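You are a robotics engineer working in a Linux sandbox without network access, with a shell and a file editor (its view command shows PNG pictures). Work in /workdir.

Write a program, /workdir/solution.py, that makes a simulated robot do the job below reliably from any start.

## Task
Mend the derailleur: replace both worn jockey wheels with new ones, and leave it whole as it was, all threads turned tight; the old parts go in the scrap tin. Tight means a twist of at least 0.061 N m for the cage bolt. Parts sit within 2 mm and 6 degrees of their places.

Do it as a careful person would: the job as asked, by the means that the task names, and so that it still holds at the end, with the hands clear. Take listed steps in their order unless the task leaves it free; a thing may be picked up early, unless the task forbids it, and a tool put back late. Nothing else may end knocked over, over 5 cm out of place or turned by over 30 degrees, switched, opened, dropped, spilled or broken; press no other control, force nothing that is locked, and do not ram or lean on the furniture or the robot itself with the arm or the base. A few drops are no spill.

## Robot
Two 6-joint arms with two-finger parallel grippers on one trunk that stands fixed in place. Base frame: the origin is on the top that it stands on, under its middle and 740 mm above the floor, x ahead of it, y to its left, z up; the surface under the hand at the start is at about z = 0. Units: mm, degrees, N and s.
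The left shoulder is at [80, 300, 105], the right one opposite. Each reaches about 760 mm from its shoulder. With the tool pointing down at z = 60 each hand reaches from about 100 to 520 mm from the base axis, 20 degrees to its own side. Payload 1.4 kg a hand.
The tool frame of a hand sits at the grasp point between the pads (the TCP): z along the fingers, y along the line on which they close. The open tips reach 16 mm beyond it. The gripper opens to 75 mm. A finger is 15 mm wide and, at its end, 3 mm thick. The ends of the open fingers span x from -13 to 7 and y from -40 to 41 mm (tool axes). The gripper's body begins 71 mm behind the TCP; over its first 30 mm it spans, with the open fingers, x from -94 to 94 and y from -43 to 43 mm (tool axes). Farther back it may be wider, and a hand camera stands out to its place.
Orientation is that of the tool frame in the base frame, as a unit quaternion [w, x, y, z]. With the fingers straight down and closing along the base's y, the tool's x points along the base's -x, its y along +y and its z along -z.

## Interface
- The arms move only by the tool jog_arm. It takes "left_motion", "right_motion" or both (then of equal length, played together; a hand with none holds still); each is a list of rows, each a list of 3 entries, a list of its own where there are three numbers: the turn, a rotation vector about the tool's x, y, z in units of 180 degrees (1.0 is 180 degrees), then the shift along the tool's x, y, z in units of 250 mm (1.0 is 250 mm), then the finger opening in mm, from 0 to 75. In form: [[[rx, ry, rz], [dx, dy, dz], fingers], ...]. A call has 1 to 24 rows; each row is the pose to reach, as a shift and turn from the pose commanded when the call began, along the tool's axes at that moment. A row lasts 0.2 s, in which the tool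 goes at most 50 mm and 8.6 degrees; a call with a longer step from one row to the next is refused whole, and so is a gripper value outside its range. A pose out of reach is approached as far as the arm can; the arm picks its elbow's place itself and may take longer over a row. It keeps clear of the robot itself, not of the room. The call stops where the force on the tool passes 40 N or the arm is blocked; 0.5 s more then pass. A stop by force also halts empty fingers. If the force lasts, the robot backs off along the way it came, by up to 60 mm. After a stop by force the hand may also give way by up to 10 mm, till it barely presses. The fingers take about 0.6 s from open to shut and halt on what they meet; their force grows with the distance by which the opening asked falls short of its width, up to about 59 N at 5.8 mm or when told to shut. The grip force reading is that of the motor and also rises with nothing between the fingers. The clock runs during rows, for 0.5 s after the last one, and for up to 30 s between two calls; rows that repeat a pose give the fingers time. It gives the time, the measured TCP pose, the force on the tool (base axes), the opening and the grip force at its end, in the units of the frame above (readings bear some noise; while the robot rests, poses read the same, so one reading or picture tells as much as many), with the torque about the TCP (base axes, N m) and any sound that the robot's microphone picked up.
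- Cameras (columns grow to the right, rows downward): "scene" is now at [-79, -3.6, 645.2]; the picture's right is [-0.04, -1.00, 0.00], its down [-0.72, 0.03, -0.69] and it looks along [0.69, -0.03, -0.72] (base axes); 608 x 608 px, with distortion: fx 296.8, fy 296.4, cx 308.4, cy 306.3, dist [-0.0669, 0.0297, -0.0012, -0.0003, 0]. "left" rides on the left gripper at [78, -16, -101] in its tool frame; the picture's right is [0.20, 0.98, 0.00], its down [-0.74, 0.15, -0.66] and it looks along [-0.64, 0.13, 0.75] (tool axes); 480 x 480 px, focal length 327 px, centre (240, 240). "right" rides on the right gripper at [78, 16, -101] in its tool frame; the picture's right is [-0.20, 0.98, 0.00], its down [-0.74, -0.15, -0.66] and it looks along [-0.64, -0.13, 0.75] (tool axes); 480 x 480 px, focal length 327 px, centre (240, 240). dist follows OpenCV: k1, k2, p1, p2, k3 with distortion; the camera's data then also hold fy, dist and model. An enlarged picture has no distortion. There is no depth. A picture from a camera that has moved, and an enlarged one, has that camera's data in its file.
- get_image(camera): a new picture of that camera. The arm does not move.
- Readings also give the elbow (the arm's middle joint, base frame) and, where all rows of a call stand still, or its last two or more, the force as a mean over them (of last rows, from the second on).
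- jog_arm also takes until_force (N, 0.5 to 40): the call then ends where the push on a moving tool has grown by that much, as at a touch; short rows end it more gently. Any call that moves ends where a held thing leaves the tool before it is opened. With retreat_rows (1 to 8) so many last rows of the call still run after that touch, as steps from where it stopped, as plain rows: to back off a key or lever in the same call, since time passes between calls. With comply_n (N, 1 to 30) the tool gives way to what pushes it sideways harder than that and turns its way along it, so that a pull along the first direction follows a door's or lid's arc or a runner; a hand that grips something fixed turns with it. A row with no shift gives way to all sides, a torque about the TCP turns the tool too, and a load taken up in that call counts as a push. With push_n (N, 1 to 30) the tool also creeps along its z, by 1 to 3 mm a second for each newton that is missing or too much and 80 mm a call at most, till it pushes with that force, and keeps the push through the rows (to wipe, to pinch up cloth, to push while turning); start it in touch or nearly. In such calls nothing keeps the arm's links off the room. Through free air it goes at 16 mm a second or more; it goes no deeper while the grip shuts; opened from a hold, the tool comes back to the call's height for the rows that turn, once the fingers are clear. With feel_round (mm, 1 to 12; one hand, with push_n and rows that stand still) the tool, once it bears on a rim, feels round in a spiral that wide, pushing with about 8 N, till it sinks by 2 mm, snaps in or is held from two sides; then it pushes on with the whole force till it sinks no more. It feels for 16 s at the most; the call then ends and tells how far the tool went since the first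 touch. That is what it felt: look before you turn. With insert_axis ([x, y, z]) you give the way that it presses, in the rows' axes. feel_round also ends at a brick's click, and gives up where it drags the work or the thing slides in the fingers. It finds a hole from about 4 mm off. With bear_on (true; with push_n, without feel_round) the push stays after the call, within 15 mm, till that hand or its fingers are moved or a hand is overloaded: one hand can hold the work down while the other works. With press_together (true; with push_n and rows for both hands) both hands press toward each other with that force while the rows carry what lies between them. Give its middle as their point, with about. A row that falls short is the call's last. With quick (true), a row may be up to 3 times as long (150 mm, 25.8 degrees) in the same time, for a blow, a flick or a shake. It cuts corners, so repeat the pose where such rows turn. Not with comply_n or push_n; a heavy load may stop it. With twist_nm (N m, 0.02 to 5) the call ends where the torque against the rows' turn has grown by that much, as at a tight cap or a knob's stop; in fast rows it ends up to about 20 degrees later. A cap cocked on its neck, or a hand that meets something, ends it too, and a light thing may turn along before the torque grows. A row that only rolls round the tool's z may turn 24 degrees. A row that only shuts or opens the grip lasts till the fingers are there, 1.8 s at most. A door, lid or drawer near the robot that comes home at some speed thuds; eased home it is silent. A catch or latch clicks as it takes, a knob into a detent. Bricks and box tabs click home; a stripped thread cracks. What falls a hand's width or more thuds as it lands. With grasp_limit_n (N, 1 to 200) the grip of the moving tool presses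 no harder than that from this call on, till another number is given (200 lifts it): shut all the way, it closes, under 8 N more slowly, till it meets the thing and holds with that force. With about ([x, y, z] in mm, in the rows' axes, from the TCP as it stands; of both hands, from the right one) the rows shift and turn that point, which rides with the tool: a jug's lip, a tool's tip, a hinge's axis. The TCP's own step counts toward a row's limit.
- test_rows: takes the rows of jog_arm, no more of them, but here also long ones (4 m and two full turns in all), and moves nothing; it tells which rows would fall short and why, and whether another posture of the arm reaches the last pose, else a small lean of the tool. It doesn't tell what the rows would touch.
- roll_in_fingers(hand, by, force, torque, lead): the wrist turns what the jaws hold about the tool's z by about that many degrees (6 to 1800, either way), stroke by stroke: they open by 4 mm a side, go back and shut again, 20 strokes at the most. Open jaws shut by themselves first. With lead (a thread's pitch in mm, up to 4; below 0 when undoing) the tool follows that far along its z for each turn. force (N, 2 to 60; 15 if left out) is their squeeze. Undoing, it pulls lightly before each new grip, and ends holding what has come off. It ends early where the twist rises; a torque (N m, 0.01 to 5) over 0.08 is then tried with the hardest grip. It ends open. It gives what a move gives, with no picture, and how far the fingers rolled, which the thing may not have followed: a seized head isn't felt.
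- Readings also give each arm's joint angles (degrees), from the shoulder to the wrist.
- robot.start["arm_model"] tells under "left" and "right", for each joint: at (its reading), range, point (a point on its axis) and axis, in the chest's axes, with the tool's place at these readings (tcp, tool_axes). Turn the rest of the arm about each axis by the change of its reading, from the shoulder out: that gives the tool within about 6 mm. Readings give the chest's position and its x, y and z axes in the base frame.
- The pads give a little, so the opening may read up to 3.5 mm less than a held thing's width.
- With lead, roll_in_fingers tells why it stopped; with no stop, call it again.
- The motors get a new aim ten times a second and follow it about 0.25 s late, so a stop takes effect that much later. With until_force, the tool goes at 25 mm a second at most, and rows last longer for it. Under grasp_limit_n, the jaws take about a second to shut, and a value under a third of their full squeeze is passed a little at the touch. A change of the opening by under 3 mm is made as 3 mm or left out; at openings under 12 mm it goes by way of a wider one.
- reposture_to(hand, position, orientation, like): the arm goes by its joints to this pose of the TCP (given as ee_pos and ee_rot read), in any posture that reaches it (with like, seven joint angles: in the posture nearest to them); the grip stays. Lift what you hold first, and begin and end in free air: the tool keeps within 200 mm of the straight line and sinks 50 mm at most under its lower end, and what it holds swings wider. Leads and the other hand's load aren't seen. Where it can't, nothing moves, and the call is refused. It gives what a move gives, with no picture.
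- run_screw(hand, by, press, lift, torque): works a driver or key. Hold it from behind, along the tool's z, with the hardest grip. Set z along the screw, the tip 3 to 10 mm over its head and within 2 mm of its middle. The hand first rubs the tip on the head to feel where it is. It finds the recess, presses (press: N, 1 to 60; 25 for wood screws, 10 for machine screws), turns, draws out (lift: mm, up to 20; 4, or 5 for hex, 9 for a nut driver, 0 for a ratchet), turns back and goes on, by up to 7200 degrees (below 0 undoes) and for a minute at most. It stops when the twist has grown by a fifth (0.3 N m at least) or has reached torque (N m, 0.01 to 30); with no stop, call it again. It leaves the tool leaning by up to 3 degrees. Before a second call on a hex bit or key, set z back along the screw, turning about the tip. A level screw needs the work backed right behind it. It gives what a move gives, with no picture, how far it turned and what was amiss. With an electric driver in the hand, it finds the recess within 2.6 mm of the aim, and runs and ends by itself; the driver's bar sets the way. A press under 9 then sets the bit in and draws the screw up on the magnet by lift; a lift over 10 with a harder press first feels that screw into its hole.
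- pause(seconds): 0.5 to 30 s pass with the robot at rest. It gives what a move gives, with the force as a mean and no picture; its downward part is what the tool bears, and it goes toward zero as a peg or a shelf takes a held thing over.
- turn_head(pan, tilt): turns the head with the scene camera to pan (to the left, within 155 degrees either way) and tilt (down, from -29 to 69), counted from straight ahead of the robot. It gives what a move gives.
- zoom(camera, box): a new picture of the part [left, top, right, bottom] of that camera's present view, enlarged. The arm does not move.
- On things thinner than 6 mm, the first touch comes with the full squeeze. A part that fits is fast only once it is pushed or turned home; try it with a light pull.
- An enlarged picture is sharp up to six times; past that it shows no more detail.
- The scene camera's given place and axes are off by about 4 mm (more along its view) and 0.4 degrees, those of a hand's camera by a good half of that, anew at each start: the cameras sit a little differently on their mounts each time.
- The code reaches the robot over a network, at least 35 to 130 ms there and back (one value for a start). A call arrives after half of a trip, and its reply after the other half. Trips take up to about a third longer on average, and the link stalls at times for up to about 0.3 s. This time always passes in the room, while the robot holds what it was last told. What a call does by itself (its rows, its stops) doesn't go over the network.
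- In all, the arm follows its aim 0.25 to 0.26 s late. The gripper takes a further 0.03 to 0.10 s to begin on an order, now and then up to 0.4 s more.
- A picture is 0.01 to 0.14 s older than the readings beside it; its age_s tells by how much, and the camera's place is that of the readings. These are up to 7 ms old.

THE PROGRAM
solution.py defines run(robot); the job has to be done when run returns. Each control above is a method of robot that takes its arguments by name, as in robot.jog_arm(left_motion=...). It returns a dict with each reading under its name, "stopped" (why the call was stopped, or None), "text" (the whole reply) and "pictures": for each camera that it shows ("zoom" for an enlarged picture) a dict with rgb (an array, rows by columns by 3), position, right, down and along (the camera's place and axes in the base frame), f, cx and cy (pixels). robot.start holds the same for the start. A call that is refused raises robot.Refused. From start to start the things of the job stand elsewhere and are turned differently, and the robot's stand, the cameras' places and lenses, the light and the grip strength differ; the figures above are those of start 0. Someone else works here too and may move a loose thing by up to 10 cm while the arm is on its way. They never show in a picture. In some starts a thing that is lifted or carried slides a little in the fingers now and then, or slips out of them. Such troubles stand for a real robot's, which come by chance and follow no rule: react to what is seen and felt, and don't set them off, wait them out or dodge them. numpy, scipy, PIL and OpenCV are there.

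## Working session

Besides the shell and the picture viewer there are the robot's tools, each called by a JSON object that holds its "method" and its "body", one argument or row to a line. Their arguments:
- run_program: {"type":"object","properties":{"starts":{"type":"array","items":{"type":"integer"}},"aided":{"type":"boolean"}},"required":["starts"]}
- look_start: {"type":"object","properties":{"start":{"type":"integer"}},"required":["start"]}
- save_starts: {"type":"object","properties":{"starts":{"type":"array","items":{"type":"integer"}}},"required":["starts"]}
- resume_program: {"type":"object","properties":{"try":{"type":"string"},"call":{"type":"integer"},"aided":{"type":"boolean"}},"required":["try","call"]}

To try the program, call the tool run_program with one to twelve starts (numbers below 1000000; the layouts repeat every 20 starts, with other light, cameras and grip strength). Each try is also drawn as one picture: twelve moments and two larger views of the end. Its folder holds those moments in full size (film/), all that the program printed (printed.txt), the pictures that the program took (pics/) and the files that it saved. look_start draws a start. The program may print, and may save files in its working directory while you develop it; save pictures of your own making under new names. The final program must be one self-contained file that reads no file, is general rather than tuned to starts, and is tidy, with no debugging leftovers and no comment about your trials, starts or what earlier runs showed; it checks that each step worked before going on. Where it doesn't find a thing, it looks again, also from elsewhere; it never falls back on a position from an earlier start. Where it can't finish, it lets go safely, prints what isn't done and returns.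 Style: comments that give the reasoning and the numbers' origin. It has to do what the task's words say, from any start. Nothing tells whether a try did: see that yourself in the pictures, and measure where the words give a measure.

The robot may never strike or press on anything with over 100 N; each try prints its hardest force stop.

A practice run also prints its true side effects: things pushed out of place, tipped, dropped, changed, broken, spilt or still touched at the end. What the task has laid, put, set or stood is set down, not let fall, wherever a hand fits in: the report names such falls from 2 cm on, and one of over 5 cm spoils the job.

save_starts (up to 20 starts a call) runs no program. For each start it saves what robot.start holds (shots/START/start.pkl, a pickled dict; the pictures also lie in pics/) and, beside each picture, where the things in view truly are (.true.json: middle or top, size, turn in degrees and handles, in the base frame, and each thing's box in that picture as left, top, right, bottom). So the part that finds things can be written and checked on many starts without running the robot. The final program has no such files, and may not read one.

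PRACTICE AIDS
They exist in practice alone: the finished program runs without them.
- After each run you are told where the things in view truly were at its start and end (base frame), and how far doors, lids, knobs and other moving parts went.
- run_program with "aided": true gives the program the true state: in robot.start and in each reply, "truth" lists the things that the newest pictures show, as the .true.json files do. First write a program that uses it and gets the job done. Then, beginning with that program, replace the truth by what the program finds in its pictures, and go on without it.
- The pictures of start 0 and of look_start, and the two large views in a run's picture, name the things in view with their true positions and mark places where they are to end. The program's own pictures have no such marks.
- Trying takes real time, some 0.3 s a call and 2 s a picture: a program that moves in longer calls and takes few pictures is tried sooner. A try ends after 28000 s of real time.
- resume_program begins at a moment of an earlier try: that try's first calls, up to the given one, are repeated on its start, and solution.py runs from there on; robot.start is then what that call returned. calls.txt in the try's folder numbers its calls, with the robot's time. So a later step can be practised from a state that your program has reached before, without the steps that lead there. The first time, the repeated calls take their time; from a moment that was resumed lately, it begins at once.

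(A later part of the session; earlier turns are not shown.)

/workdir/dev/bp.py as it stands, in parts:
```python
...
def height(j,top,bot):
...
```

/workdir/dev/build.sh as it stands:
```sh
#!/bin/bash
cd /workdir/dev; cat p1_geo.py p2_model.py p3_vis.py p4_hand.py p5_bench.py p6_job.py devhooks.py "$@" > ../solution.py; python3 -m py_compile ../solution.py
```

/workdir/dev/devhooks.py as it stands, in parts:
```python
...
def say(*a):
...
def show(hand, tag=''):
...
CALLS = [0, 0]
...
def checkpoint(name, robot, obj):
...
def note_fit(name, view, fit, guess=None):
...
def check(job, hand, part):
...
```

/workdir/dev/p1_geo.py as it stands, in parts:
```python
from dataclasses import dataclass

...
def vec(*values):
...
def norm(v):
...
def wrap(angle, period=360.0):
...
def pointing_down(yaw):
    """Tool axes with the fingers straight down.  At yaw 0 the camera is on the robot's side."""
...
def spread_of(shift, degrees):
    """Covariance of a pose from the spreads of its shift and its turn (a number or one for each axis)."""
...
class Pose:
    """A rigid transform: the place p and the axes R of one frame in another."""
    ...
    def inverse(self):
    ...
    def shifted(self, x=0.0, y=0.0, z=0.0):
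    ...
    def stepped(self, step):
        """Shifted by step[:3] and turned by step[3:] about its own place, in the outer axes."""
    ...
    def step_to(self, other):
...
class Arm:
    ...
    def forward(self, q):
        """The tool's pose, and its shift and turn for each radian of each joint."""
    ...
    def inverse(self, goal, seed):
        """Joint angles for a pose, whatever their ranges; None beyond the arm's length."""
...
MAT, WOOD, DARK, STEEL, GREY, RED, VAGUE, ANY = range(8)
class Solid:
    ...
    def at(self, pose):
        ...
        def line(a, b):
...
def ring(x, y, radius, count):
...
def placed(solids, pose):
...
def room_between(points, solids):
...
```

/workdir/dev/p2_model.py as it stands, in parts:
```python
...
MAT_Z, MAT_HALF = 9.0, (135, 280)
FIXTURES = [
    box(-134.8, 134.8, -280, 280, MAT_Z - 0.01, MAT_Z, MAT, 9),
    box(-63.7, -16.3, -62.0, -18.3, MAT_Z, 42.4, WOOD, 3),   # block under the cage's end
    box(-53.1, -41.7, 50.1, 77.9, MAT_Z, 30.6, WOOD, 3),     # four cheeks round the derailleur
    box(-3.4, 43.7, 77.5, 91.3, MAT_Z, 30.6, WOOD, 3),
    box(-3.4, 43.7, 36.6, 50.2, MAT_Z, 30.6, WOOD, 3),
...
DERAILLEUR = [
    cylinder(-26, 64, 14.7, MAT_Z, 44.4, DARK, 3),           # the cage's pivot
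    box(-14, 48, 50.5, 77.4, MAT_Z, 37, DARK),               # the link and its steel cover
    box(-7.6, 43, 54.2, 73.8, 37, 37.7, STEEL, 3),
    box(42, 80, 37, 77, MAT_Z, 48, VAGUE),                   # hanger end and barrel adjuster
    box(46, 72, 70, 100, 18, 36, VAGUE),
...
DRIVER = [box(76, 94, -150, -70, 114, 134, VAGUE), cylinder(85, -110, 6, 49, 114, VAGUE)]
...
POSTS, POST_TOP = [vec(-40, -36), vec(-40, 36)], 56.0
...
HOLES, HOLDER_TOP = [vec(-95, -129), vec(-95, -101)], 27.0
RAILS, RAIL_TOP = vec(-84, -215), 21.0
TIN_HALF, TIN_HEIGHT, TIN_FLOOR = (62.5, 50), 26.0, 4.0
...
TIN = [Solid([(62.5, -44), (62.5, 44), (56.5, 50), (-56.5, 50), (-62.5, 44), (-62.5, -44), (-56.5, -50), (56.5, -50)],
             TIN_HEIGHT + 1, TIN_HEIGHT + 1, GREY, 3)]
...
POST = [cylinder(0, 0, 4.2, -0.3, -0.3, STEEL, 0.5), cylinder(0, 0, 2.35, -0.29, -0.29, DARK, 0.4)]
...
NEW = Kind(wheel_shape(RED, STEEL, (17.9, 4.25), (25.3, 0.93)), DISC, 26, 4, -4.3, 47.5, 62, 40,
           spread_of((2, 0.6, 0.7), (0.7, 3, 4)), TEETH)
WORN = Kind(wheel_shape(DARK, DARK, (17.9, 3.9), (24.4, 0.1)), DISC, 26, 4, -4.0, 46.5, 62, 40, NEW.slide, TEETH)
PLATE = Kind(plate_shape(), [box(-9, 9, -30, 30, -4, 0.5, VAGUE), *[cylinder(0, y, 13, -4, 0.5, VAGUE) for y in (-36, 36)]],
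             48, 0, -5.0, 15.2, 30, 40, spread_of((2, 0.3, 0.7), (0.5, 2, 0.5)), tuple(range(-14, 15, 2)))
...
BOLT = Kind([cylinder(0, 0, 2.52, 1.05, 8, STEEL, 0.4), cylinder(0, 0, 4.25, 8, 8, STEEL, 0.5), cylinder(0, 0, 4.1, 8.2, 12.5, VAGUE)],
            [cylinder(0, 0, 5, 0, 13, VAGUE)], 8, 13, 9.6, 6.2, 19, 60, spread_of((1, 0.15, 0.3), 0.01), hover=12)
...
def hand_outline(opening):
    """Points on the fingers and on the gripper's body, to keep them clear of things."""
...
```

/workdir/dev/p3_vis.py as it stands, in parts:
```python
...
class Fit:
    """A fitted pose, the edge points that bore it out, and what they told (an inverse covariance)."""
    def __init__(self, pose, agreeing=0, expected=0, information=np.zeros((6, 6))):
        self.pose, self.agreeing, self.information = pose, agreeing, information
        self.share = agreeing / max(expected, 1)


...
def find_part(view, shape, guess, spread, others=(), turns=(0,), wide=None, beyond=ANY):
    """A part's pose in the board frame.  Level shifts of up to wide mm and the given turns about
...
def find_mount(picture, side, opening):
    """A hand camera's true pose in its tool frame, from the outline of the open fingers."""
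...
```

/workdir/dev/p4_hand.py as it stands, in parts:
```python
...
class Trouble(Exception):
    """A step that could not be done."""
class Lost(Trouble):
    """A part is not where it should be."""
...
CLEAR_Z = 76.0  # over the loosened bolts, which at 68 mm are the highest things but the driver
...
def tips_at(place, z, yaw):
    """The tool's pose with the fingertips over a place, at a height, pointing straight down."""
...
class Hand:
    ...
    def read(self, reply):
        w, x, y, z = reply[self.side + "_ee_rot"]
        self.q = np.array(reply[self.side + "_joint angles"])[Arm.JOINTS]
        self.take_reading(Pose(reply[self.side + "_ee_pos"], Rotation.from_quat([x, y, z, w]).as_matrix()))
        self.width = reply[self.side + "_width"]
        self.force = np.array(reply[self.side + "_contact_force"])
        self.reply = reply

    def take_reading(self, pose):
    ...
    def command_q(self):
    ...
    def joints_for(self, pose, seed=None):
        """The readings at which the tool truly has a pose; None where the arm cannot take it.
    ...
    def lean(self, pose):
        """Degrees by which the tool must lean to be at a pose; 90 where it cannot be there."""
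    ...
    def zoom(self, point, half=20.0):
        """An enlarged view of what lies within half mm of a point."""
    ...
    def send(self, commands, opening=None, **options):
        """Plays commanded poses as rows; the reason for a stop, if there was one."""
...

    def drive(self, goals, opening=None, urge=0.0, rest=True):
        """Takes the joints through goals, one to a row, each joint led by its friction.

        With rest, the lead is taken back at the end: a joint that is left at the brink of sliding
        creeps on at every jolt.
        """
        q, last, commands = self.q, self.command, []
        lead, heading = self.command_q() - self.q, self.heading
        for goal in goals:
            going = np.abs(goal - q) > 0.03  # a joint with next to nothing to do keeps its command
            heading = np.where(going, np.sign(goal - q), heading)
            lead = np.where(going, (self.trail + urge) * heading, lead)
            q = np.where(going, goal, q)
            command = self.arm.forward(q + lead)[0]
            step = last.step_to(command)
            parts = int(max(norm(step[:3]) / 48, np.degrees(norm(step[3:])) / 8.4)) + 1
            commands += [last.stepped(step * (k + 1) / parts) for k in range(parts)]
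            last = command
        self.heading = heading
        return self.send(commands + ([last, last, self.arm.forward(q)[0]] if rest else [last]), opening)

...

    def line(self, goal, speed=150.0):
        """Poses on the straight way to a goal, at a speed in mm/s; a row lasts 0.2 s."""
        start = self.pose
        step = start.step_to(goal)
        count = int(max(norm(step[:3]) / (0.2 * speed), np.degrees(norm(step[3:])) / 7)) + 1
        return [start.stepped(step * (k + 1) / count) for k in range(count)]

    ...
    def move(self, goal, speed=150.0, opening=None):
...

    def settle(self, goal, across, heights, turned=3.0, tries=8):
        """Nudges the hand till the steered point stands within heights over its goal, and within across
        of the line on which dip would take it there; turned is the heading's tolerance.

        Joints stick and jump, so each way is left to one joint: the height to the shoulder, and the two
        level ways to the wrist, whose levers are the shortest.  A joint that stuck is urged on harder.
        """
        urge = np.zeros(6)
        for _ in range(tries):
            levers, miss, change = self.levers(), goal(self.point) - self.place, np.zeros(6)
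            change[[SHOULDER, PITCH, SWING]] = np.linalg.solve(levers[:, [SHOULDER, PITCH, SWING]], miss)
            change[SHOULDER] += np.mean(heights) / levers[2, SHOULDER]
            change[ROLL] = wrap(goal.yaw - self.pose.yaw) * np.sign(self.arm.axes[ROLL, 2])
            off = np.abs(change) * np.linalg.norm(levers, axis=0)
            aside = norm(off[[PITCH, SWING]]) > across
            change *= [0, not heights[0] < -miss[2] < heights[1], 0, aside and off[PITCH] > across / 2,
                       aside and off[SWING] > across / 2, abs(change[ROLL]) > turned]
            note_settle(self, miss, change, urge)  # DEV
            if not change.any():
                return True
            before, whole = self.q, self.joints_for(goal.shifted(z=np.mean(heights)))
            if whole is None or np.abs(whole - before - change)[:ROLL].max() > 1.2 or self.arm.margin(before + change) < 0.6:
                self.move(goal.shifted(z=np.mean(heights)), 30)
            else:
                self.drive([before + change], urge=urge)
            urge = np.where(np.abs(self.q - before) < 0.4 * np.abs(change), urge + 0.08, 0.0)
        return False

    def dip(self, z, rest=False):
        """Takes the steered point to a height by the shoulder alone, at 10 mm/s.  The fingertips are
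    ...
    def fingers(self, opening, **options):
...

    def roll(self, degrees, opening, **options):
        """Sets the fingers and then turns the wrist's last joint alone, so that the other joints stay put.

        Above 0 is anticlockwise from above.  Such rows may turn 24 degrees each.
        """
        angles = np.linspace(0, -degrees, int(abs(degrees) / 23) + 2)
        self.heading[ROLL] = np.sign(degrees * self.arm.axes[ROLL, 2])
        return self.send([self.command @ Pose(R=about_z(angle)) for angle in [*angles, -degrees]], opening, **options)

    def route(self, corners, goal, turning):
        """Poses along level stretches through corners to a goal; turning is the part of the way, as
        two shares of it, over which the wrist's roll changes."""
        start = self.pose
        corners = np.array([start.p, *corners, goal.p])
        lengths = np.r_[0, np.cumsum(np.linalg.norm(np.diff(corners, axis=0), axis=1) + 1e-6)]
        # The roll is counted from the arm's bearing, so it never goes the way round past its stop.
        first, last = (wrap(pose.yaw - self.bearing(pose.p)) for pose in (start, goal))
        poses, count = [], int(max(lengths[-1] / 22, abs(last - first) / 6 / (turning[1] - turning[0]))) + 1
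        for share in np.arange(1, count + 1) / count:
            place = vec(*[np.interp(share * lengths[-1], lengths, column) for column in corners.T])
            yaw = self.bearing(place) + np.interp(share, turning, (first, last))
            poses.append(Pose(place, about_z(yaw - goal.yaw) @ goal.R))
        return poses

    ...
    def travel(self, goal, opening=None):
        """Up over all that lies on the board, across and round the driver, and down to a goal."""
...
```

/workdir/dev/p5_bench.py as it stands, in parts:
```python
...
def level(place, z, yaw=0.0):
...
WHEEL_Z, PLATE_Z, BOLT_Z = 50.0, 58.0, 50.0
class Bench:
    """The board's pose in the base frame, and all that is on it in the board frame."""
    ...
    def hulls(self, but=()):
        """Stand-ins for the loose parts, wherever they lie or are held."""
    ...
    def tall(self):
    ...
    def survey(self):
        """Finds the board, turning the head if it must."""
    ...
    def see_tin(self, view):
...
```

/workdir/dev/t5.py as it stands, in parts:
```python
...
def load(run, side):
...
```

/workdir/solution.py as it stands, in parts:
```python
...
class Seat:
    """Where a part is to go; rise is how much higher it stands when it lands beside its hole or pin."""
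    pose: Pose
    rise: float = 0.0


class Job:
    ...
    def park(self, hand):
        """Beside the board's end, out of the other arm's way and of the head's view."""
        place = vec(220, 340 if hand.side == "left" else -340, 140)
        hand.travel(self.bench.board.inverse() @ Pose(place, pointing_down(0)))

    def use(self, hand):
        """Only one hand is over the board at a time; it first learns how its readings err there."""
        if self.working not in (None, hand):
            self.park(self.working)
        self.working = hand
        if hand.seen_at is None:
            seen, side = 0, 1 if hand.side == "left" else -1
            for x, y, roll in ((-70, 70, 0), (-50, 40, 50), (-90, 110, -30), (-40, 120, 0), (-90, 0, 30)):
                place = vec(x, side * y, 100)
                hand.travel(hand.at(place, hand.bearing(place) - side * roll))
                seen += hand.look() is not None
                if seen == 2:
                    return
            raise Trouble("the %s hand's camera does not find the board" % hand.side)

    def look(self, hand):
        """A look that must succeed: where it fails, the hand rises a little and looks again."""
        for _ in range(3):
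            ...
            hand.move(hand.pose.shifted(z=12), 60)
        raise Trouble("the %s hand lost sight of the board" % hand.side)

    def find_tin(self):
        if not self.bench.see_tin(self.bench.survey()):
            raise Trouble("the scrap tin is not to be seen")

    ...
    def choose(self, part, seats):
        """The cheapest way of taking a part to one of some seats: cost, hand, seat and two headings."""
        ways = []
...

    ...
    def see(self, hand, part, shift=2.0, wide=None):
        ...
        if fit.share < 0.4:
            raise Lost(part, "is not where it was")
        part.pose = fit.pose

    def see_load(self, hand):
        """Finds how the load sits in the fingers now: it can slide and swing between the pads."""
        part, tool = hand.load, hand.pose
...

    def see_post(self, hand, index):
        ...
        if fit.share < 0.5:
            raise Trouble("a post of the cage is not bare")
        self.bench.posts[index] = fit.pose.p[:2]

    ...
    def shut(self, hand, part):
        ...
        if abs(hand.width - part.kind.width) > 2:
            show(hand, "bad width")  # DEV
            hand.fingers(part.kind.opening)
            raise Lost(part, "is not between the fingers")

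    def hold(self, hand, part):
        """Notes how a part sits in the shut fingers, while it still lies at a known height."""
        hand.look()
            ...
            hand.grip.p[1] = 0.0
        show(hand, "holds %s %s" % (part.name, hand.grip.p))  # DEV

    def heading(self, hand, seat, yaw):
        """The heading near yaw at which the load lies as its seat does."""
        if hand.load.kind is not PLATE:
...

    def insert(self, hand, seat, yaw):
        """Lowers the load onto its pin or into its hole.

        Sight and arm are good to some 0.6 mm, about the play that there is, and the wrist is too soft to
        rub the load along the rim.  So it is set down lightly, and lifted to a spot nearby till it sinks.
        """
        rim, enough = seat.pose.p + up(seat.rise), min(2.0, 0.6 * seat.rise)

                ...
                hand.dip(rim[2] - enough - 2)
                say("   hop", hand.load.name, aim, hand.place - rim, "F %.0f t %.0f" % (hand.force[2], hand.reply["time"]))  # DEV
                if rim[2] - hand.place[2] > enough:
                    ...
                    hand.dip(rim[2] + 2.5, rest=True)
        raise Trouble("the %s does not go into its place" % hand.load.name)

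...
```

```bash
cd /workdir/dev; cp p4_hand.py p4_old.txt; cp p6_job.py p6_old.txt; python3 - <<'EOF'
s=open('p4_hand.py').read()
# drive: optional quick rows and a first row for the fingers
old=s[s.index("    def drive(self"):s.index("    def line(self")]
new='''    def drive(self, goals, opening=None, urge=0.0, rest=True, quick=False):
        """Takes the joints through goals, one to a row, each joint led by its friction.

        With rest, the lead is taken back at the end: a joint that is left at the brink of sliding
        creeps on at every jolt.  Before quick rows the fingers get a row of their own.
        """
        q, last, commands = self.q, self.command, [self.command] if quick else []
        lead, heading = self.command_q() - self.q, self.heading
        for goal in goals:
            going = np.abs(goal - q) > 0.03  # a joint with next to nothing to do keeps its command
            heading = np.where(going, np.sign(goal - q), heading)
            lead = np.where(going, (self.trail + urge) * heading, lead)
            q = np.where(going, goal, q)
            command = self.arm.forward(q + lead)[0]
            step = last.step_to(command)
            parts = int(max(norm(step[:3]) / 48, np.degrees(norm(step[3:])) / 8.4) / (3 if quick else 1)) + 1  # a row's limits
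            commands += [last.stepped(step * (k + 1) / parts) for k in range(parts)]
            last = command
        self.heading = heading
        commands += [last, last, self.arm.forward(q)[0]] if rest else [last]
        return self.send(commands, opening, **({"quick": True} if quick else {}))

    def follow(self, poses, opening=None, **manner):
        """Takes the tool through true poses, one to a row."""
        goals = [self.q]
        for pose in poses:
            goals.append(self.joints_for(pose, goals[-1]))
            if goals[-1] is None:
                raise Trouble("the %s hand cannot reach %s" % (self.side, np.round(pose.p)))
        return self.drive(goals[1:], opening, **manner)

'''
s=s.replace(old,new)
old=s[s.index("    def roll(self"):s.index("    def route(self")]
new='''    def swing(self, place, heights, yaws, opening):
        """Sets the fingers, then turns the upright tool about a place while its tips go from one height to another.

        The TCP is 44 mm off the last joint's axis, so the whole arm takes part and has to be eased.
        """
        shares = (1 - np.cos(np.linspace(0, np.pi, int(abs(yaws[1] - yaws[0]) / 16) + 3)[1:])) / 2
        poses = [tips_at(place, np.interp(share, (0, 1), heights), np.interp(share, (0, 1), yaws)) for share in shares]
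        stopped = self.follow(poses, opening, rest=opening > 0, quick=True)
        if stopped:
            raise Trouble("the %s hand was stopped in a stroke (%s)" % (self.side, stopped))

'''
s=s.replace(old,new)
s=s.replace('''        self.force = np.array(reply[self.side + "_contact_force"])
''','''        self.twist = reply[self.side + "_wrist_torque"][2]
        self.force = np.array(reply[self.side + "_contact_force"])  # DEV
''').replace("        self.reply = reply\n","        self.reply = reply  # DEV\n")
s=s.replace("def settle(self, goal, across, heights, turned=3.0, tries=8):","def settle(self, goal, across, heights, turned=3.0, tries=5):")
open('p4_hand.py','w').write(s)

s=open('p3_vis.py').read()
s=s.replace("self.pose, self.agreeing, self.information = pose, agreeing, information","self.pose, self.agreeing, self.expected, self.information = pose, agreeing, expected, information")
open('p3_vis.py','w').write(s)

s=open('p5_bench.py').read()
s+='''
    def tin_stays(self, view):
        """False where a hand's view shows that the tin has left its place."""
        fit = find_part(view, TIN, self.tin, spread_of((3, 3, 0.3), (0.1, 0.1, 2)),
                        FIXTURES + DERAILLEUR + DRIVER + self.hulls(), (-3, 0, 3), 8, WOOD)
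        note_fit("tin from hand", view, fit, self.tin)  # DEV
        if fit.agreeing >= 60 and fit.share > 0.7:
            self.tin = level(fit.pose.p, MAT_Z, fit.pose.yaw)
        return fit.expected < 40 or fit.share > 0.45
'''
open('p5_bench.py','w').write(s)
EOF
cat > p6_job.py <<'EOF'


# ----------------------------------------------------------------------------------------------
# Handling parts.
# ----------------------------------------------------------------------------------------------
def up(z):
    return vec(0, 0, z)


OVER_TIN = MAT_Z + TIN_HEIGHT + 12  # a hand comes no lower before it has looked where the tin is
TOO_DEAR = 4.0                      # of the costs that approach gives: about degrees of lean


@dataclass
class Seat:
    """Where a part is to go; rise is how much higher it stands when it lands beside its hole or pin."""
    pose: Pose
    rise: float = 0.0


class Handling:
    """Takes parts from place to place, with whichever hand suits."""

    def __init__(self, robot):
        self.robot, self.bench, self.working = robot, Bench(robot), None
        self.hands = self.bench.hands

    # -- getting about --------------------------------------------------------------------------
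    def park(self, hand):
        """Beside the board's end, out of the other arm's way and of the head's view."""
        place = vec(220, 340 if hand.side == "left" else -340, 140)
        hand.travel(self.bench.board.inverse() @ Pose(place, pointing_down(0)))

    def use(self, hand):
        """Only one hand is over the board at a time; it first learns how its readings err there."""
        if self.working not in (None, hand):
            self.park(self.working)
        self.working = hand
        if hand.seen_at is None:
            seen, side = 0, 1 if hand.side == "left" else -1
            for x, y, roll in ((-70, 70, 0), (-50, 40, 50), (-90, 110, -30), (-40, 120, 0), (-90, 0, 30)):
                place = vec(x, side * y, 100)
                hand.travel(hand.at(place, hand.bearing(place) - side * roll))
                seen += hand.look() is not None
                if seen == 2:
                    return
            raise Trouble("the %s hand's camera does not find the board" % hand.side)

    def look(self, hand):
        """A look that must succeed: where it fails, the hand rises a little and looks again."""
        for _ in range(3):
            view = hand.look()
            if view:
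                return view
            hand.move(hand.pose.shifted(z=12), 60)
        raise Trouble("the %s hand lost sight of the board" % hand.side)

    def find_tin(self):
        if self.working:
            self.park(self.working)
        if not self.bench.see_tin(self.bench.survey()):
            raise Trouble("the scrap tin is not to be seen")

    def hover(self, hand, place, yaw, opening=None):
        """Brings the steered point to a place, or as near above it as is safe from a tin that was moved."""
        hand.travel(hand.at(vec(*place[:2], max(place[2], OVER_TIN)), yaw), opening)
        view = self.look(hand)
        if place[2] < OVER_TIN and not self.bench.tin_stays(view):
            self.find_tin()
            raise Trouble("the scrap tin has been moved")

    # -- choosing a hand and its heading --------------------------------------------------------
    def approach(self, hand, part, pose, lift=6.0):
        """The cost of having a hand on a part at a pose, and the best heading for it."""
        kind, bearing, obstacles = part.kind, hand.bearing(pose.p), self.bench.obstacles(but=[part])
        if kind is PLATE:
            yaws = [yaw for yaw in (pose.yaw - 90, pose.yaw + 90) if abs(wrap(yaw - bearing)) < 112]
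        else:
            yaws = bearing + np.arange(-100, 101, 10)
        best, outline = (np.inf, None), hand_outline(kind.opening)
        for yaw in yaws:
            tool = tips_at(pose.p, pose.p[2] + kind.tips, yaw)
            room, headroom = (room_between(tool(outline), solids) for solids in (obstacles, self.bench.tall()))
            cost = (hand.lean(tool.shifted(z=lift)) + 0.2 * max(0, 5 - room) + 2 * max(0, -room)
                    + 0.03 * max(0, 30 - headroom) + abs(wrap(yaw - bearing)) / 150)
            best = min(best, (cost, wrap(yaw)))
        return best

    def choose(self, part, seats):
        """The cheapest way of taking a part to one of some seats: cost, hand, seat and two headings."""
        ways = []
        for hand in [hand for hand in self.hands if hand.load is part] or self.hands:
            cost, yaw = (0.0, None) if hand.load else self.approach(hand, part, part.pose)
            for seat in seats:
                cost_there, yaw_there = self.approach(hand, part, seat.pose, seat.rise + 2)
                ways.append((max(cost, cost_there), hand, seat, yaw, yaw_there))
        way = min(ways, key=lambda way: way[0] + 0.4 * (way[1] is not self.working))
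        say("choose", part.name, np.array([w[0] for w in ways]), way[1].side, way[2].pose.p, way[3:])  # DEV
        return way

    def spots(self, part, taker=None):
        """A few bare places on the mat to lay a wheel or the plate, between the arms and in a taker's reach."""
        obstacles, outline = self.bench.obstacles(but=[part]), np.vstack([solid.outline for solid in part.kind.hull])
        outline = np.c_[outline, np.full(len(outline), 8.0)]
        poses = [level((x, y), MAT_Z + 4, yaw) for x in range(-105, 60, 15) for y in range(-225, 230, 15) for yaw in (0, 90)
                 if part.kind is PLATE or yaw == 0]
        poses.sort(key=lambda pose: norm(self.bench.board(pose.p)[:2] - (240, 0)))
        bare = (pose for pose in poses if (np.abs(pose(outline)[:, :2]) < MAT_HALF).all()
                and room_between(pose(outline), obstacles) > 10)
        return [Seat(pose) for pose in islice(
            (pose for pose in bare if taker is None or self.approach(taker, part, pose)[0] < TOO_DEAR / 2), 6)]

    # -- seeing parts ---------------------------------------------------------------------------
    def see(self, hand, part, wide):
        """Finds a lying part again, within wide mm of where it was and at the same height."""
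        kind, bolts = part.kind, [solid for bolt in self.bench.bolts for solid in placed(BOLT.hull, bolt.pose)]
        view = hand.zoom(part.pose.p, kind.radius + 8)
        fit = find_part(view, kind.shape, part.pose, spread_of((wide / 2, wide / 2, 0.3), (0.7, 0.7, 4)), bolts, kind.turns, wide)
        note_fit(part.name, view, fit, part.pose)  # DEV
        if fit.share < 0.4:
            raise Lost(part, "is not where it was")
        part.pose = fit.pose

    def see_load(self, hand):
        """Finds how the load sits in the fingers now: it can slide and swing between the pads."""
        kind = hand.load.kind
        view = hand.zoom(hand.place + up(kind.top / 2), kind.radius + 8)
        tool, best = hand.pose, Fit(None)
        axes = block_diag(tool.R, tool.R)
        for wide in (None, 2.5, 8):
            if best.share < 0.75:
                fit = find_part(view, kind.shape, tool @ hand.grip, axes @ kind.slide @ axes.T, wide=wide)
                best = max(best, fit, key=lambda fit: fit.agreeing)
        note_fit("held " + hand.load.name, view, best if best.pose else fit, tool @ hand.grip)  # DEV
        if best.share > 0.4:
            hand.grip = tool.inverse() @ best.pose

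    def see_post(self, hand, index):
        guess = level(self.bench.posts[index], POST_TOP)
        view = hand.zoom(guess.p, 14)
        fit = find_part(view, POST, guess, spread_of((1.5, 1.5, 0.01), 0.01), wide=3)
        note_fit("post %d" % index, view, fit, guess)  # DEV
        if fit.share < 0.5:
            raise Trouble("a post of the cage is not bare")
        self.bench.posts[index] = fit.pose.p[:2]

    # -- taking and putting ---------------------------------------------------------------------
    def take(self, hand, part, yaw):
        kind = part.kind
        clear = kind.top - kind.tips + 2

        def spot(rise):
            return part.pose.p + up(max(kind.tips, MAT_Z - part.pose.p[2]) + rise)

        def over(rise):
            return hand.at(spot(rise), yaw + wrap(part.pose.yaw + 90 - yaw, 180) if kind is PLATE else yaw)

        self.hover(hand, spot(clear + 6), yaw, kind.opening)
        if self.shows_well(part):
            self.see(hand, part, 9)
        hand.move(over(clear), 40)
        hand.settle(over(clear), 1.2, (-2, 2))
        hand.move(over(0), 25)
        hand.settle(over(0), 1.0, (-0.9, 0.9), 1.5)
        hand.fingers(0, grasp_limit_n=kind.squeeze)
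        if abs(hand.width - kind.width) > 2.5:
            show(hand, "bad width")  # DEV
            hand.fingers(kind.opening)
            raise Lost(part, "is not between the fingers")
        self.hold(hand, part)
        hand.move(hand.pose.shifted(z=13), 20)

    def shows_well(self, part):
        """Bolts stand in known holes, and a worn wheel on the cage is black on black."""
        return part.kind is not BOLT and not (part.kind is WORN and part.pose.p[2] > WHEEL_Z - 2)

    def hold(self, hand, part):
        """Notes how a part sits in the shut fingers, while it still lies at a known height."""
        hand.look()
        if part.kind in (NEW, PLATE):
            self.see(hand, part, 3)
        hand.load, hand.grip = part, hand.pose.inverse() @ part.pose
        if part.kind is BOLT:
            hand.grip.p[1] = 0.0  # the pads have centred it
        show(hand, "holds %s %s" % (part.name, hand.grip.p))  # DEV

    def heading(self, hand, seat, yaw):
        """The heading near yaw at which the load lies as its seat does."""
        if hand.load.kind is not PLATE:
            return yaw
        return yaw + wrap(seat.pose.yaw - (hand.at(seat.pose.p, yaw) @ hand.grip).yaw, 180)

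    def insert(self, hand, seat, yaw):
        """Lowers the load onto its pin or into its hole.

        Sight and arm are good to some 0.6 mm, about the play that there is, and the wrist is too soft to
        rub the load along the rim.  So it is set down lightly, and lifted to a spot nearby till it sinks.
        """
        rim, enough = seat.pose.p + up(seat.rise), min(2.0, 0.6 * seat.rise)

        def over(aim, rise=0.0):
            return hand.at(rim + np.r_[aim, rise], self.heading(hand, seat, yaw))

        for radius, count in ((0, 3), (0.7, 5), (0, 2), (1.3, 8), (0.7, 5), (2.0, 12)):
            hand.move(over((0, 0), hand.load.kind.hover), 40)
            hand.look()
            self.see_load(hand)
            hand.move(over((0, 0), 2.5), 25)
            hand.settle(over((0, 0)), 1.0, (1, 4), 0.6)
            hand.look()
            landings = []
            for aim in ring(0, 0, radius, count):
                hand.settle(over(aim), 0.5, (1, 4), 0.4 if hand.load.kind is PLATE else 3, 3)
                hand.dip(rim[2] - enough - 2)
                say("   hop", hand.load.name, aim, hand.place - rim, "F %.0f t %.0f" % (hand.force[2], hand.reply["time"]))  # DEV
                if rim[2] - hand.place[2] > enough:
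                    hand.follow(hand.line(over(hand.place[:2] - rim[:2], -seat.rise - 1.5), 12))
                    hand.look()
                    say("  home", hand.load.name, hand.place - seat.pose.p)  # DEV
                    if hand.place[2] - seat.pose.p[2] < min(3.0, 0.45 * seat.rise):
                        return
                    landings.append(hand.place[2] - rim[2])
                    hand.move(over(aim, 2.5), 15)
                else:
                    landings.append(hand.place[2] - rim[2])
                    hand.dip(rim[2] + 2.5, rest=True)
            # A load that lands on the rim gives by about 0.4 mm; anything much else means that it has slid.
            if abs(np.median(landings) + 0.4) > 1:
                hand.grip.p[2] += np.median(landings) + 0.4
        raise Trouble("the %s does not go into its place" % hand.load.name)

    def put(self, hand, seat, yaw):
        part = hand.load
        self.hover(hand, seat.pose.p + up(seat.rise + part.kind.hover), self.heading(hand, seat, yaw))
        if seat.rise:
            self.insert(hand, seat, yaw)
        else:
            self.see_load(hand)
            near = hand.at(seat.pose.p + up(5), self.heading(hand, seat, yaw))
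            hand.move(near, 50)
            hand.settle(near, 1.5, (-2, 2))
            hand.move(near.shifted(z=-6.5), 20)

    def release(self, hand, seat):
        part, pose = hand.load, hand.pose @ hand.grip
        hand.load, part.pose = None, level(pose.p, seat.pose.p[2], pose.yaw)
        hand.fingers(part.kind.width + 11)
        hand.move(hand.pose.shifted(z=part.kind.top - part.kind.tips + 10), 40)
        if part.kind is not BOLT:
            hand.look()
            self.see(hand, part, 4)
            if norm(part.pose.p - seat.pose.p) > (3 if seat.rise else 10):
                raise Lost(part, "did not stay in its place")
        check(self, hand, part)  # DEV

    def carry(self, part, seats, posts=()):
        """Takes a part to the best of some seats, which a function gives; posts are looked at first."""
        if posts:
            self.lay_aside()  # a load would hide them
        cost, hand, seat, yaw, yaw_there = self.choose(part, seats())
        if cost > TOO_DEAR and part.kind is not BOLT:  # no one hand can do it all: the mat is the go-between
            taker = min(self.hands, key=lambda hand: min(self.approach(hand, part, seat.pose)[0] for seat in seats()))
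            self.move_part(part, self.spots(part, taker))
            cost, hand, seat, yaw, yaw_there = self.choose(part, seats())
        if posts:
            self.use(hand)
            self.hover(hand, vec(*seat.pose.p[:2], POST_TOP + 14), yaw_there, NEW.opening)
            for index in posts:
                self.see_post(hand, index)
        self.move_part(part, seats())

    def move_part(self, part, seats):
        cost, hand, seat, yaw, yaw_there = self.choose(part, seats) if seats else (np.inf,) + (None,) * 4
        if cost > 3 * TOO_DEAR:
            raise Trouble("no hand can take the %s to its place" % part.name)
        self.use(hand)
        if hand.load is None:
            self.take(hand, part, yaw)
        self.put(hand, seat, yaw_there)
        self.release(hand, seat)

    def lay_aside(self):
        """Frees the hands: a bolt goes to its hole in the holder, anything else onto the mat."""
        for part in [hand.load for hand in self.hands if hand.load]:
            self.move_part(part, self.holder_seats(part) if part.kind is BOLT else self.spots(part))

    def holder_seats(self, bolt):
        return [Seat(level(HOLES[self.bench.bolts.index(bolt)], HOLDER_TOP - 8), 8)]
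EOF
cat > p7_job.py <<'EOF'


# ----------------------------------------------------------------------------------------------
# The job.  The bolts need so little twist that the fingers turn them by their heads.
# ----------------------------------------------------------------------------------------------
LEAD = 0.8 / 360  # an M5 thread's rise in mm for each degree
THREAD = 2200.0   # degrees from tight to free: 4.9 mm of thread are in the post
TIGHT = 0.061     # N m, from the task


class Job(Handling):
    def __init__(self, robot):
        super().__init__(robot)
        self.out = [0.0, 0.0]   # degrees by which each bolt is undone
        self.twists = [[], []]  # what the wrist read while each bolt still ran freely

    def prepare(self):
        for hand in self.hands:
            fit = find_mount(self.robot.start["pictures"][hand.side], hand.side, self.robot.start[hand.side + "_width"])
            say("mount", hand.side, fit.agreeing, round(fit.share, 2), fit.pose.p - hand.mount.p)  # DEV
            hand.mount = fit.pose
        self.bench.survey()
        for hand in self.hands:
            self.park(hand)
        self.find_tin()
        for hand in reversed(self.hands):
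            self.use(hand)

    # -- the bolts ------------------------------------------------------------------------------
    def sweep(self, hand, place):
        """The widest range of headings, up to half a turn, over which a hand stands upright on a place."""
        yaws, best, run = hand.bearing(np.r_[place, 0]) + np.arange(-110, 111, 10), [0], []
        for yaw in yaws:
            run = run + [yaw] if hand.lean(tips_at(place, PLATE_Z + 8, yaw)) < 2.5 else []
            best = max(best, run, key=len)
        middle, half = (best[0] + best[-1]) / 2, min(90.0, max(0.0, (best[-1] - best[0]) / 2 - 5))
        return middle - half, middle + half

    def bolt_hand(self, index):
        """The hand that turns a bolt in the fewest strokes, of those that reach its hole in the holder,
        and the two headings of its strokes."""
        ways, bolt = [], self.bench.bolts[index]
        for hand in [hand for hand in self.hands if hand.load is bolt] or self.hands:
            low, high = self.sweep(hand, self.bench.posts[index])
            cost = self.approach(hand, bolt, self.holder_seats(bolt)[0].pose, 10)[0]
            ways.append((cost - (high - low) / 40 + 0.5 * (hand is not self.working), hand, low, high))
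        say("bolt hand", [(w[1].side, np.array([w[0], *w[2:]])) for w in ways])  # DEV
        return min(ways, key=lambda way: way[0])[1:]

    def see_hole(self, hand, index):
        """Where one of the plate's holes seems to be, if the plate lies on the posts as it should."""
        guess, hole = level(self.bench.plate.pose.p, PLATE_Z, self.bench.plate.pose.yaw), vec(0, 72 * index - 36, 0)
        view = hand.zoom(guess(hole), 20)
        fit = find_part(view, PLATE.shape, guess, spread_of((2, 2, 0.01), 0.01), self.bench.hulls(self.bench.parts[2:]), wide=5)
        note_fit("hole %d" % index, view, fit, guess)  # DEV
        if fit.share < 0.4:
            raise Trouble("the cage plate is not on its posts")
        return fit.pose(hole)

    def tips_on(self, out):
        """The fingertips' height on a bolt that is so many degrees out: on its head, clear of the plate."""
        return PLATE_Z + 2.0 + 0.75 * LEAD * np.clip(out, 0, THREAD)

    def strokes(self, index, way):
        """Turns a bolt out (1) or in (-1), stroke after stroke.  Yields the hand after each, still holding the head."""
        hand, low, high = self.bolt_hand(index)
        bolt, yaws = self.bench.bolts[index], (low, high)[::way]
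        self.use(hand)
        if hand.load is None:
            self.hover(hand, vec(*self.bench.posts[index], PLATE_Z + 15), yaws[0], BOLT.opening)
            hand.fingers(BOLT.opening, grasp_limit_n=BOLT.squeeze)
            self.bench.posts[index] = self.see_hole(hand, index)[:2]
            hand.move(tips_at(self.bench.posts[index], self.tips_on(self.out[index]), yaws[0]), 30)
        for stroke in count():
            place, heights = self.bench.posts[index], [self.tips_on(self.out[index] + k * way * (high - low)) for k in (0, 1)]
            if hand.load is None:
                hand.settle(tips_at(place, heights[0], yaws[0]), 1.5, (-0.9, 0.9), 8)
            hand.load = None
            hand.swing(place, (hand.place[2], heights[1]), yaws, 0)
            show(hand, "stroke %d %d" % (index, self.out[index]))  # DEV
            if abs(hand.width - BOLT.width) > 2.5:
                raise Trouble("the %s is not between the fingers" % bolt.name)
            self.out[index] += way * (high - low)
            bolt.pose = level(place, BOLT_Z + LEAD * np.clip(self.out[index], 0, THREAD))
            yield hand
            hand.swing(place, (heights[1], heights[1]), yaws[::-1], BOLT.opening)
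            if stroke % 4 == 0 and hand.look():  # the derailleur gives way a little in its cradle
                self.bench.posts[index] = self.see_hole(hand, index)[:2]

    def turn_bolt(self, index, way, target):
        for hand in self.strokes(index, way):
            if way < 0:
                self.twists[index].append(hand.twist)
            if (self.out[index] - target) * way >= 0:
                return hand

    def let_go(self, hand):
        hand.fingers(BOLT.opening)
        hand.move(hand.pose.shifted(z=12), 40)

    def ease(self, index):
        self.let_go(self.turn_bolt(index, 1, THREAD / 2))

    def unscrew(self, index):
        """Undoes a bolt and stands it in the holder.  It is free if the plate stays down when it is lifted."""
        bolt = self.bench.bolts[index]
        if bolt.pose.p[2] >= BOLT_Z and not any(hand.load for hand in self.hands):
            hand = self.turn_bolt(index, 1, THREAD + 200)
            self.hold(hand, bolt)
            before = self.see_hole(hand, index)
            hand.grip.p[0] = hand.pose.inverse()(vec(*before[:2], bolt.pose.p[2]))[0]
            hand.move(hand.pose.shifted(z=5), 15)
            hand.look()
            moved = norm(self.see_hole(hand, index) - before)
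            say("lift test %.1f" % moved)  # DEV
            if moved > 2:
                hand.move(hand.pose.shifted(z=-5), 15)
                hand.load, self.out[index] = None, THREAD - 500
                self.let_go(hand)
                raise Trouble("the %s is not free yet" % bolt.name)
            hand.move(hand.pose.shifted(z=8), 20)
        self.move_part(bolt, self.holder_seats(bolt))

    def start_bolt(self, index):
        """Sets a bolt into its hole and gives it half of its turns, which leave the plate free to shift."""
        bolt, (hand, low, high) = self.bench.bolts[index], self.bolt_hand(index)
        if bolt.pose.p[2] < BOLT_Z or hand.load:
            self.use(hand)
            if hand.load is None:
                self.take(hand, bolt, self.approach(hand, bolt, bolt.pose)[1])
                self.see_load(hand)
            self.hover(hand, vec(*self.bench.posts[index], PLATE_Z + 16), high)
            self.bench.posts[index] = self.see_hole(hand, index)[:2]
            mouth = BOLT_Z + LEAD * THREAD
            self.insert(hand, Seat(level(self.bench.posts[index], mouth), PLATE_Z - mouth), high)
            self.out[index], self.twists[index] = THREAD, []
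        self.let_go(self.turn_bolt(index, -1, THREAD / 2))

    def tighten(self, index):
        """Turns a bolt in till the fingers slip on its head.  The wrist's reading holds the joints' friction,
        so the twist is counted from what it read while the bolt ran freely, as a mean of three strokes."""
        last = []
        for hand in self.strokes(index, -1):
            (self.twists[index] if self.out[index] > 300 else last).append(hand.twist)
            if len(last) >= 3 and np.mean(last[-3:]) - np.median(self.twists[index]) > TIGHT:
                say("tight", np.array(self.twists[index]), np.array(last))  # DEV
                self.let_go(hand)
                check(self, hand, self.bench.bolts[index])  # DEV
                return
            if self.out[index] < -THREAD:
                raise Trouble("the %s does not come tight" % self.bench.bolts[index].name)

    # -- the plate and the wheels ---------------------------------------------------------------
    def plate_off(self):
        self.carry(self.bench.plate, lambda: [Seat(level(RAILS, RAIL_TOP + 3))])

    def scrap(self, index):
        wheel, other = self.bench.worn[index], self.bench.worn[1 - index]

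        def seats():
            places = [self.bench.tin(vec(x, 0, TIN_FLOOR + 4)) for x in (-26, 26)]
            return [Seat(Pose(place)) for place in places if norm(place - other.pose.p) > 30]

        if wheel.pose.p[2] > WHEEL_Z - 2:
            wheel.pose = level(self.bench.posts[index], WHEEL_Z)
        self.carry(wheel, seats)

    def fit_wheel(self, index):
        self.carry(self.bench.new[index], lambda: [Seat(level(self.bench.posts[index], WHEEL_Z), 10)], [index])

    def plate_on(self):
        """Sets the plate on the posts.  An end that stands on its post instead of round it is 2 mm high,
        and so seems to lie in different places from two sides."""
        def seats():
            a, b = self.bench.posts
            return [Seat(level((a + b) / 2, PLATE_Z, np.degrees(np.arctan2(a[0] - b[0], b[1] - a[1]))), 2.0)]

        plate = self.bench.plate
        self.carry(plate, seats, [0, 1])
        hand, places, slants = self.working, [], []
        plate.pose = level(plate.pose.p, PLATE_Z, wrap(plate.pose.yaw, 180))
        for yaw in self.sweep(hand, plate.pose.p[:2]):
            self.hover(hand, plate.pose.p + up(18), yaw, 75)
            places.append(np.array([self.see_hole(hand, index) for index in (0, 1)]))
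            sights = (hand.pose @ hand.mount).p - places[-1]
            slants.append(sights / sights[:, 2:])
        apart = slants[0] - slants[1]
        heights = ((places[1] - places[0]) * apart).sum(1) / (apart ** 2).sum(1)
        say("plate heights", heights, places[0][:, :2].ravel(), places[1][:, :2].ravel(), np.ravel(self.bench.posts))  # DEV
        if heights.max() > 1.1:
            plate.pose = plate.pose.shifted(z=heights.mean())
            self.plate_off()
            raise Trouble("the cage plate did not sit on its posts")

    def steps(self):
        """The first bolt stays half in while the other is worked, so that the plate is always held."""
        return [("finding the board", self.prepare),
                ("easing the right cage bolt", self.ease, 0),
                ("taking out the left cage bolt", self.unscrew, 1),
                ("taking out the right cage bolt", self.unscrew, 0),
                ("taking off the cage plate", self.plate_off),
                ("scrapping the right worn wheel", self.scrap, 0),
                ("scrapping the left worn wheel", self.scrap, 1),
                ("fitting the right new wheel", self.fit_wheel, 0),
                ("fitting the left new wheel", self.fit_wheel, 1),
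                ("putting the cage plate back", self.plate_on),
                ("starting the right cage bolt", self.start_bolt, 0),
                ("starting the left cage bolt", self.start_bolt, 1),
                ("tightening the left cage bolt", self.tighten, 1),
                ("tightening the right cage bolt", self.tighten, 0)]

    def recover(self, trouble):
        """Gets the working hand clear, and finds a lost part again."""
        hand = self.working
        if hand:
            if hand.load is None:
                hand.fingers(min(75, hand.width + 12))
            hand.move(hand.pose.shifted(z=max(0.0, CLEAR_Z - hand.place[2])), 40)
        if isinstance(trouble, Lost):
            snapshot(self)  # DEV
            raise trouble  # DEV

    def attempt(self, step, *arguments):
        for _ in range(4):
            try:
                return step(*arguments)
            except (Trouble, self.robot.Refused) as trouble:
                say("TROUBLE", trouble, CALLS)  # DEV
                last = trouble
                self.recover(trouble)
        raise last

    def do(self, first=0):
        steps = self.steps()
        for number, (name, *step) in enumerate(steps):
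            if number < first:  # DEV
                continue  # DEV
            say("STEP", number, name, CALLS)  # DEV
            checkpoint("%d" % number, self.robot, self)  # DEV
            try:
                self.attempt(*step)
            except (Trouble, self.robot.Refused) as trouble:
                print("Stopped: %s.  Not done: %s." % (trouble, "; ".join(name for name, *_ in steps[number:])))
                break
        else:
            print("Both jockey wheels are replaced and both bolts are tight.")
        if self.working:
            self.lay_aside()
            self.park(self.working)
EOF
sed -i 's/^from dataclasses import dataclass/from dataclasses import dataclass\nfrom itertools import count, islice/' p1_geo.py
sed -i 's/p6_job.py devhooks/p6_job.py p7_job.py devhooks/' build.sh
grep -n "count" p1_geo.py p2_model.py p3_vis.py p4_hand.py p6_job.py | head -30
```

```text
p1_geo.py:2:from itertools import count, islice
p1_geo.py:168:            count = int(norm(b - a) / self.spacing)
p1_geo.py:169:            points.append(a + np.outer((np.arange(count) + 0.8) / (count + 0.6), b - a))
p1_geo.py:170:            ways.append(np.tile((b - a) / (norm(b - a) + 1e-9), (count, 1)))
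p1_geo.py:210:def ring(x, y, radius, count):
p1_geo.py:211:    angles = np.arange(count) * 2 * np.pi / count
p2_model.py:107:# Straight stretches of one finger's outline, y counted outward from its pad: (from, to, points,
p3_vis.py:270:        for a, b, count, background in FINGER_LINES:
p3_vis.py:272:            points += list(np.linspace(a, b, count))
p3_vis.py:273:            ways += [(b - a) / norm(b - a)] * count
p3_vis.py:274:            outward += [vec(0, sign * background, 0)] * count
p4_hand.py:240:        count = int(max(norm(step[:3]) / (0.2 * speed), np.degrees(norm(step[3:])) / 7)) + 1
p4_hand.py:241:        return [start.stepped(step * (k + 1) / count) for k in range(count)]
p4_hand.py:299:        count = int(abs(z - self.place[2]) / 2) + 1
p4_hand.py:300:        return self.drive([self.q + change * (k + 1) / count for k in range(count)], rest=rest)
p4_hand.py:322:        # The roll is counted from the arm's bearing, so it never goes the way round past its stop.
p4_hand.py:324:        poses, count = [], int(max(lengths[-1] / 22, abs(last - first) / 6 / (turning[1] - turning[0]))) + 1
p4_hand.py:325:        for share in np.arange(1, count + 1) / count:
p6_job.py:204:        for radius, count in ((0, 3), (0.7, 5), (0, 2), (1.3, 8), (0.7, 5), (2.0, 12)):
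p6_job.py:212:            for aim in ring(0, 0, radius, count):
```

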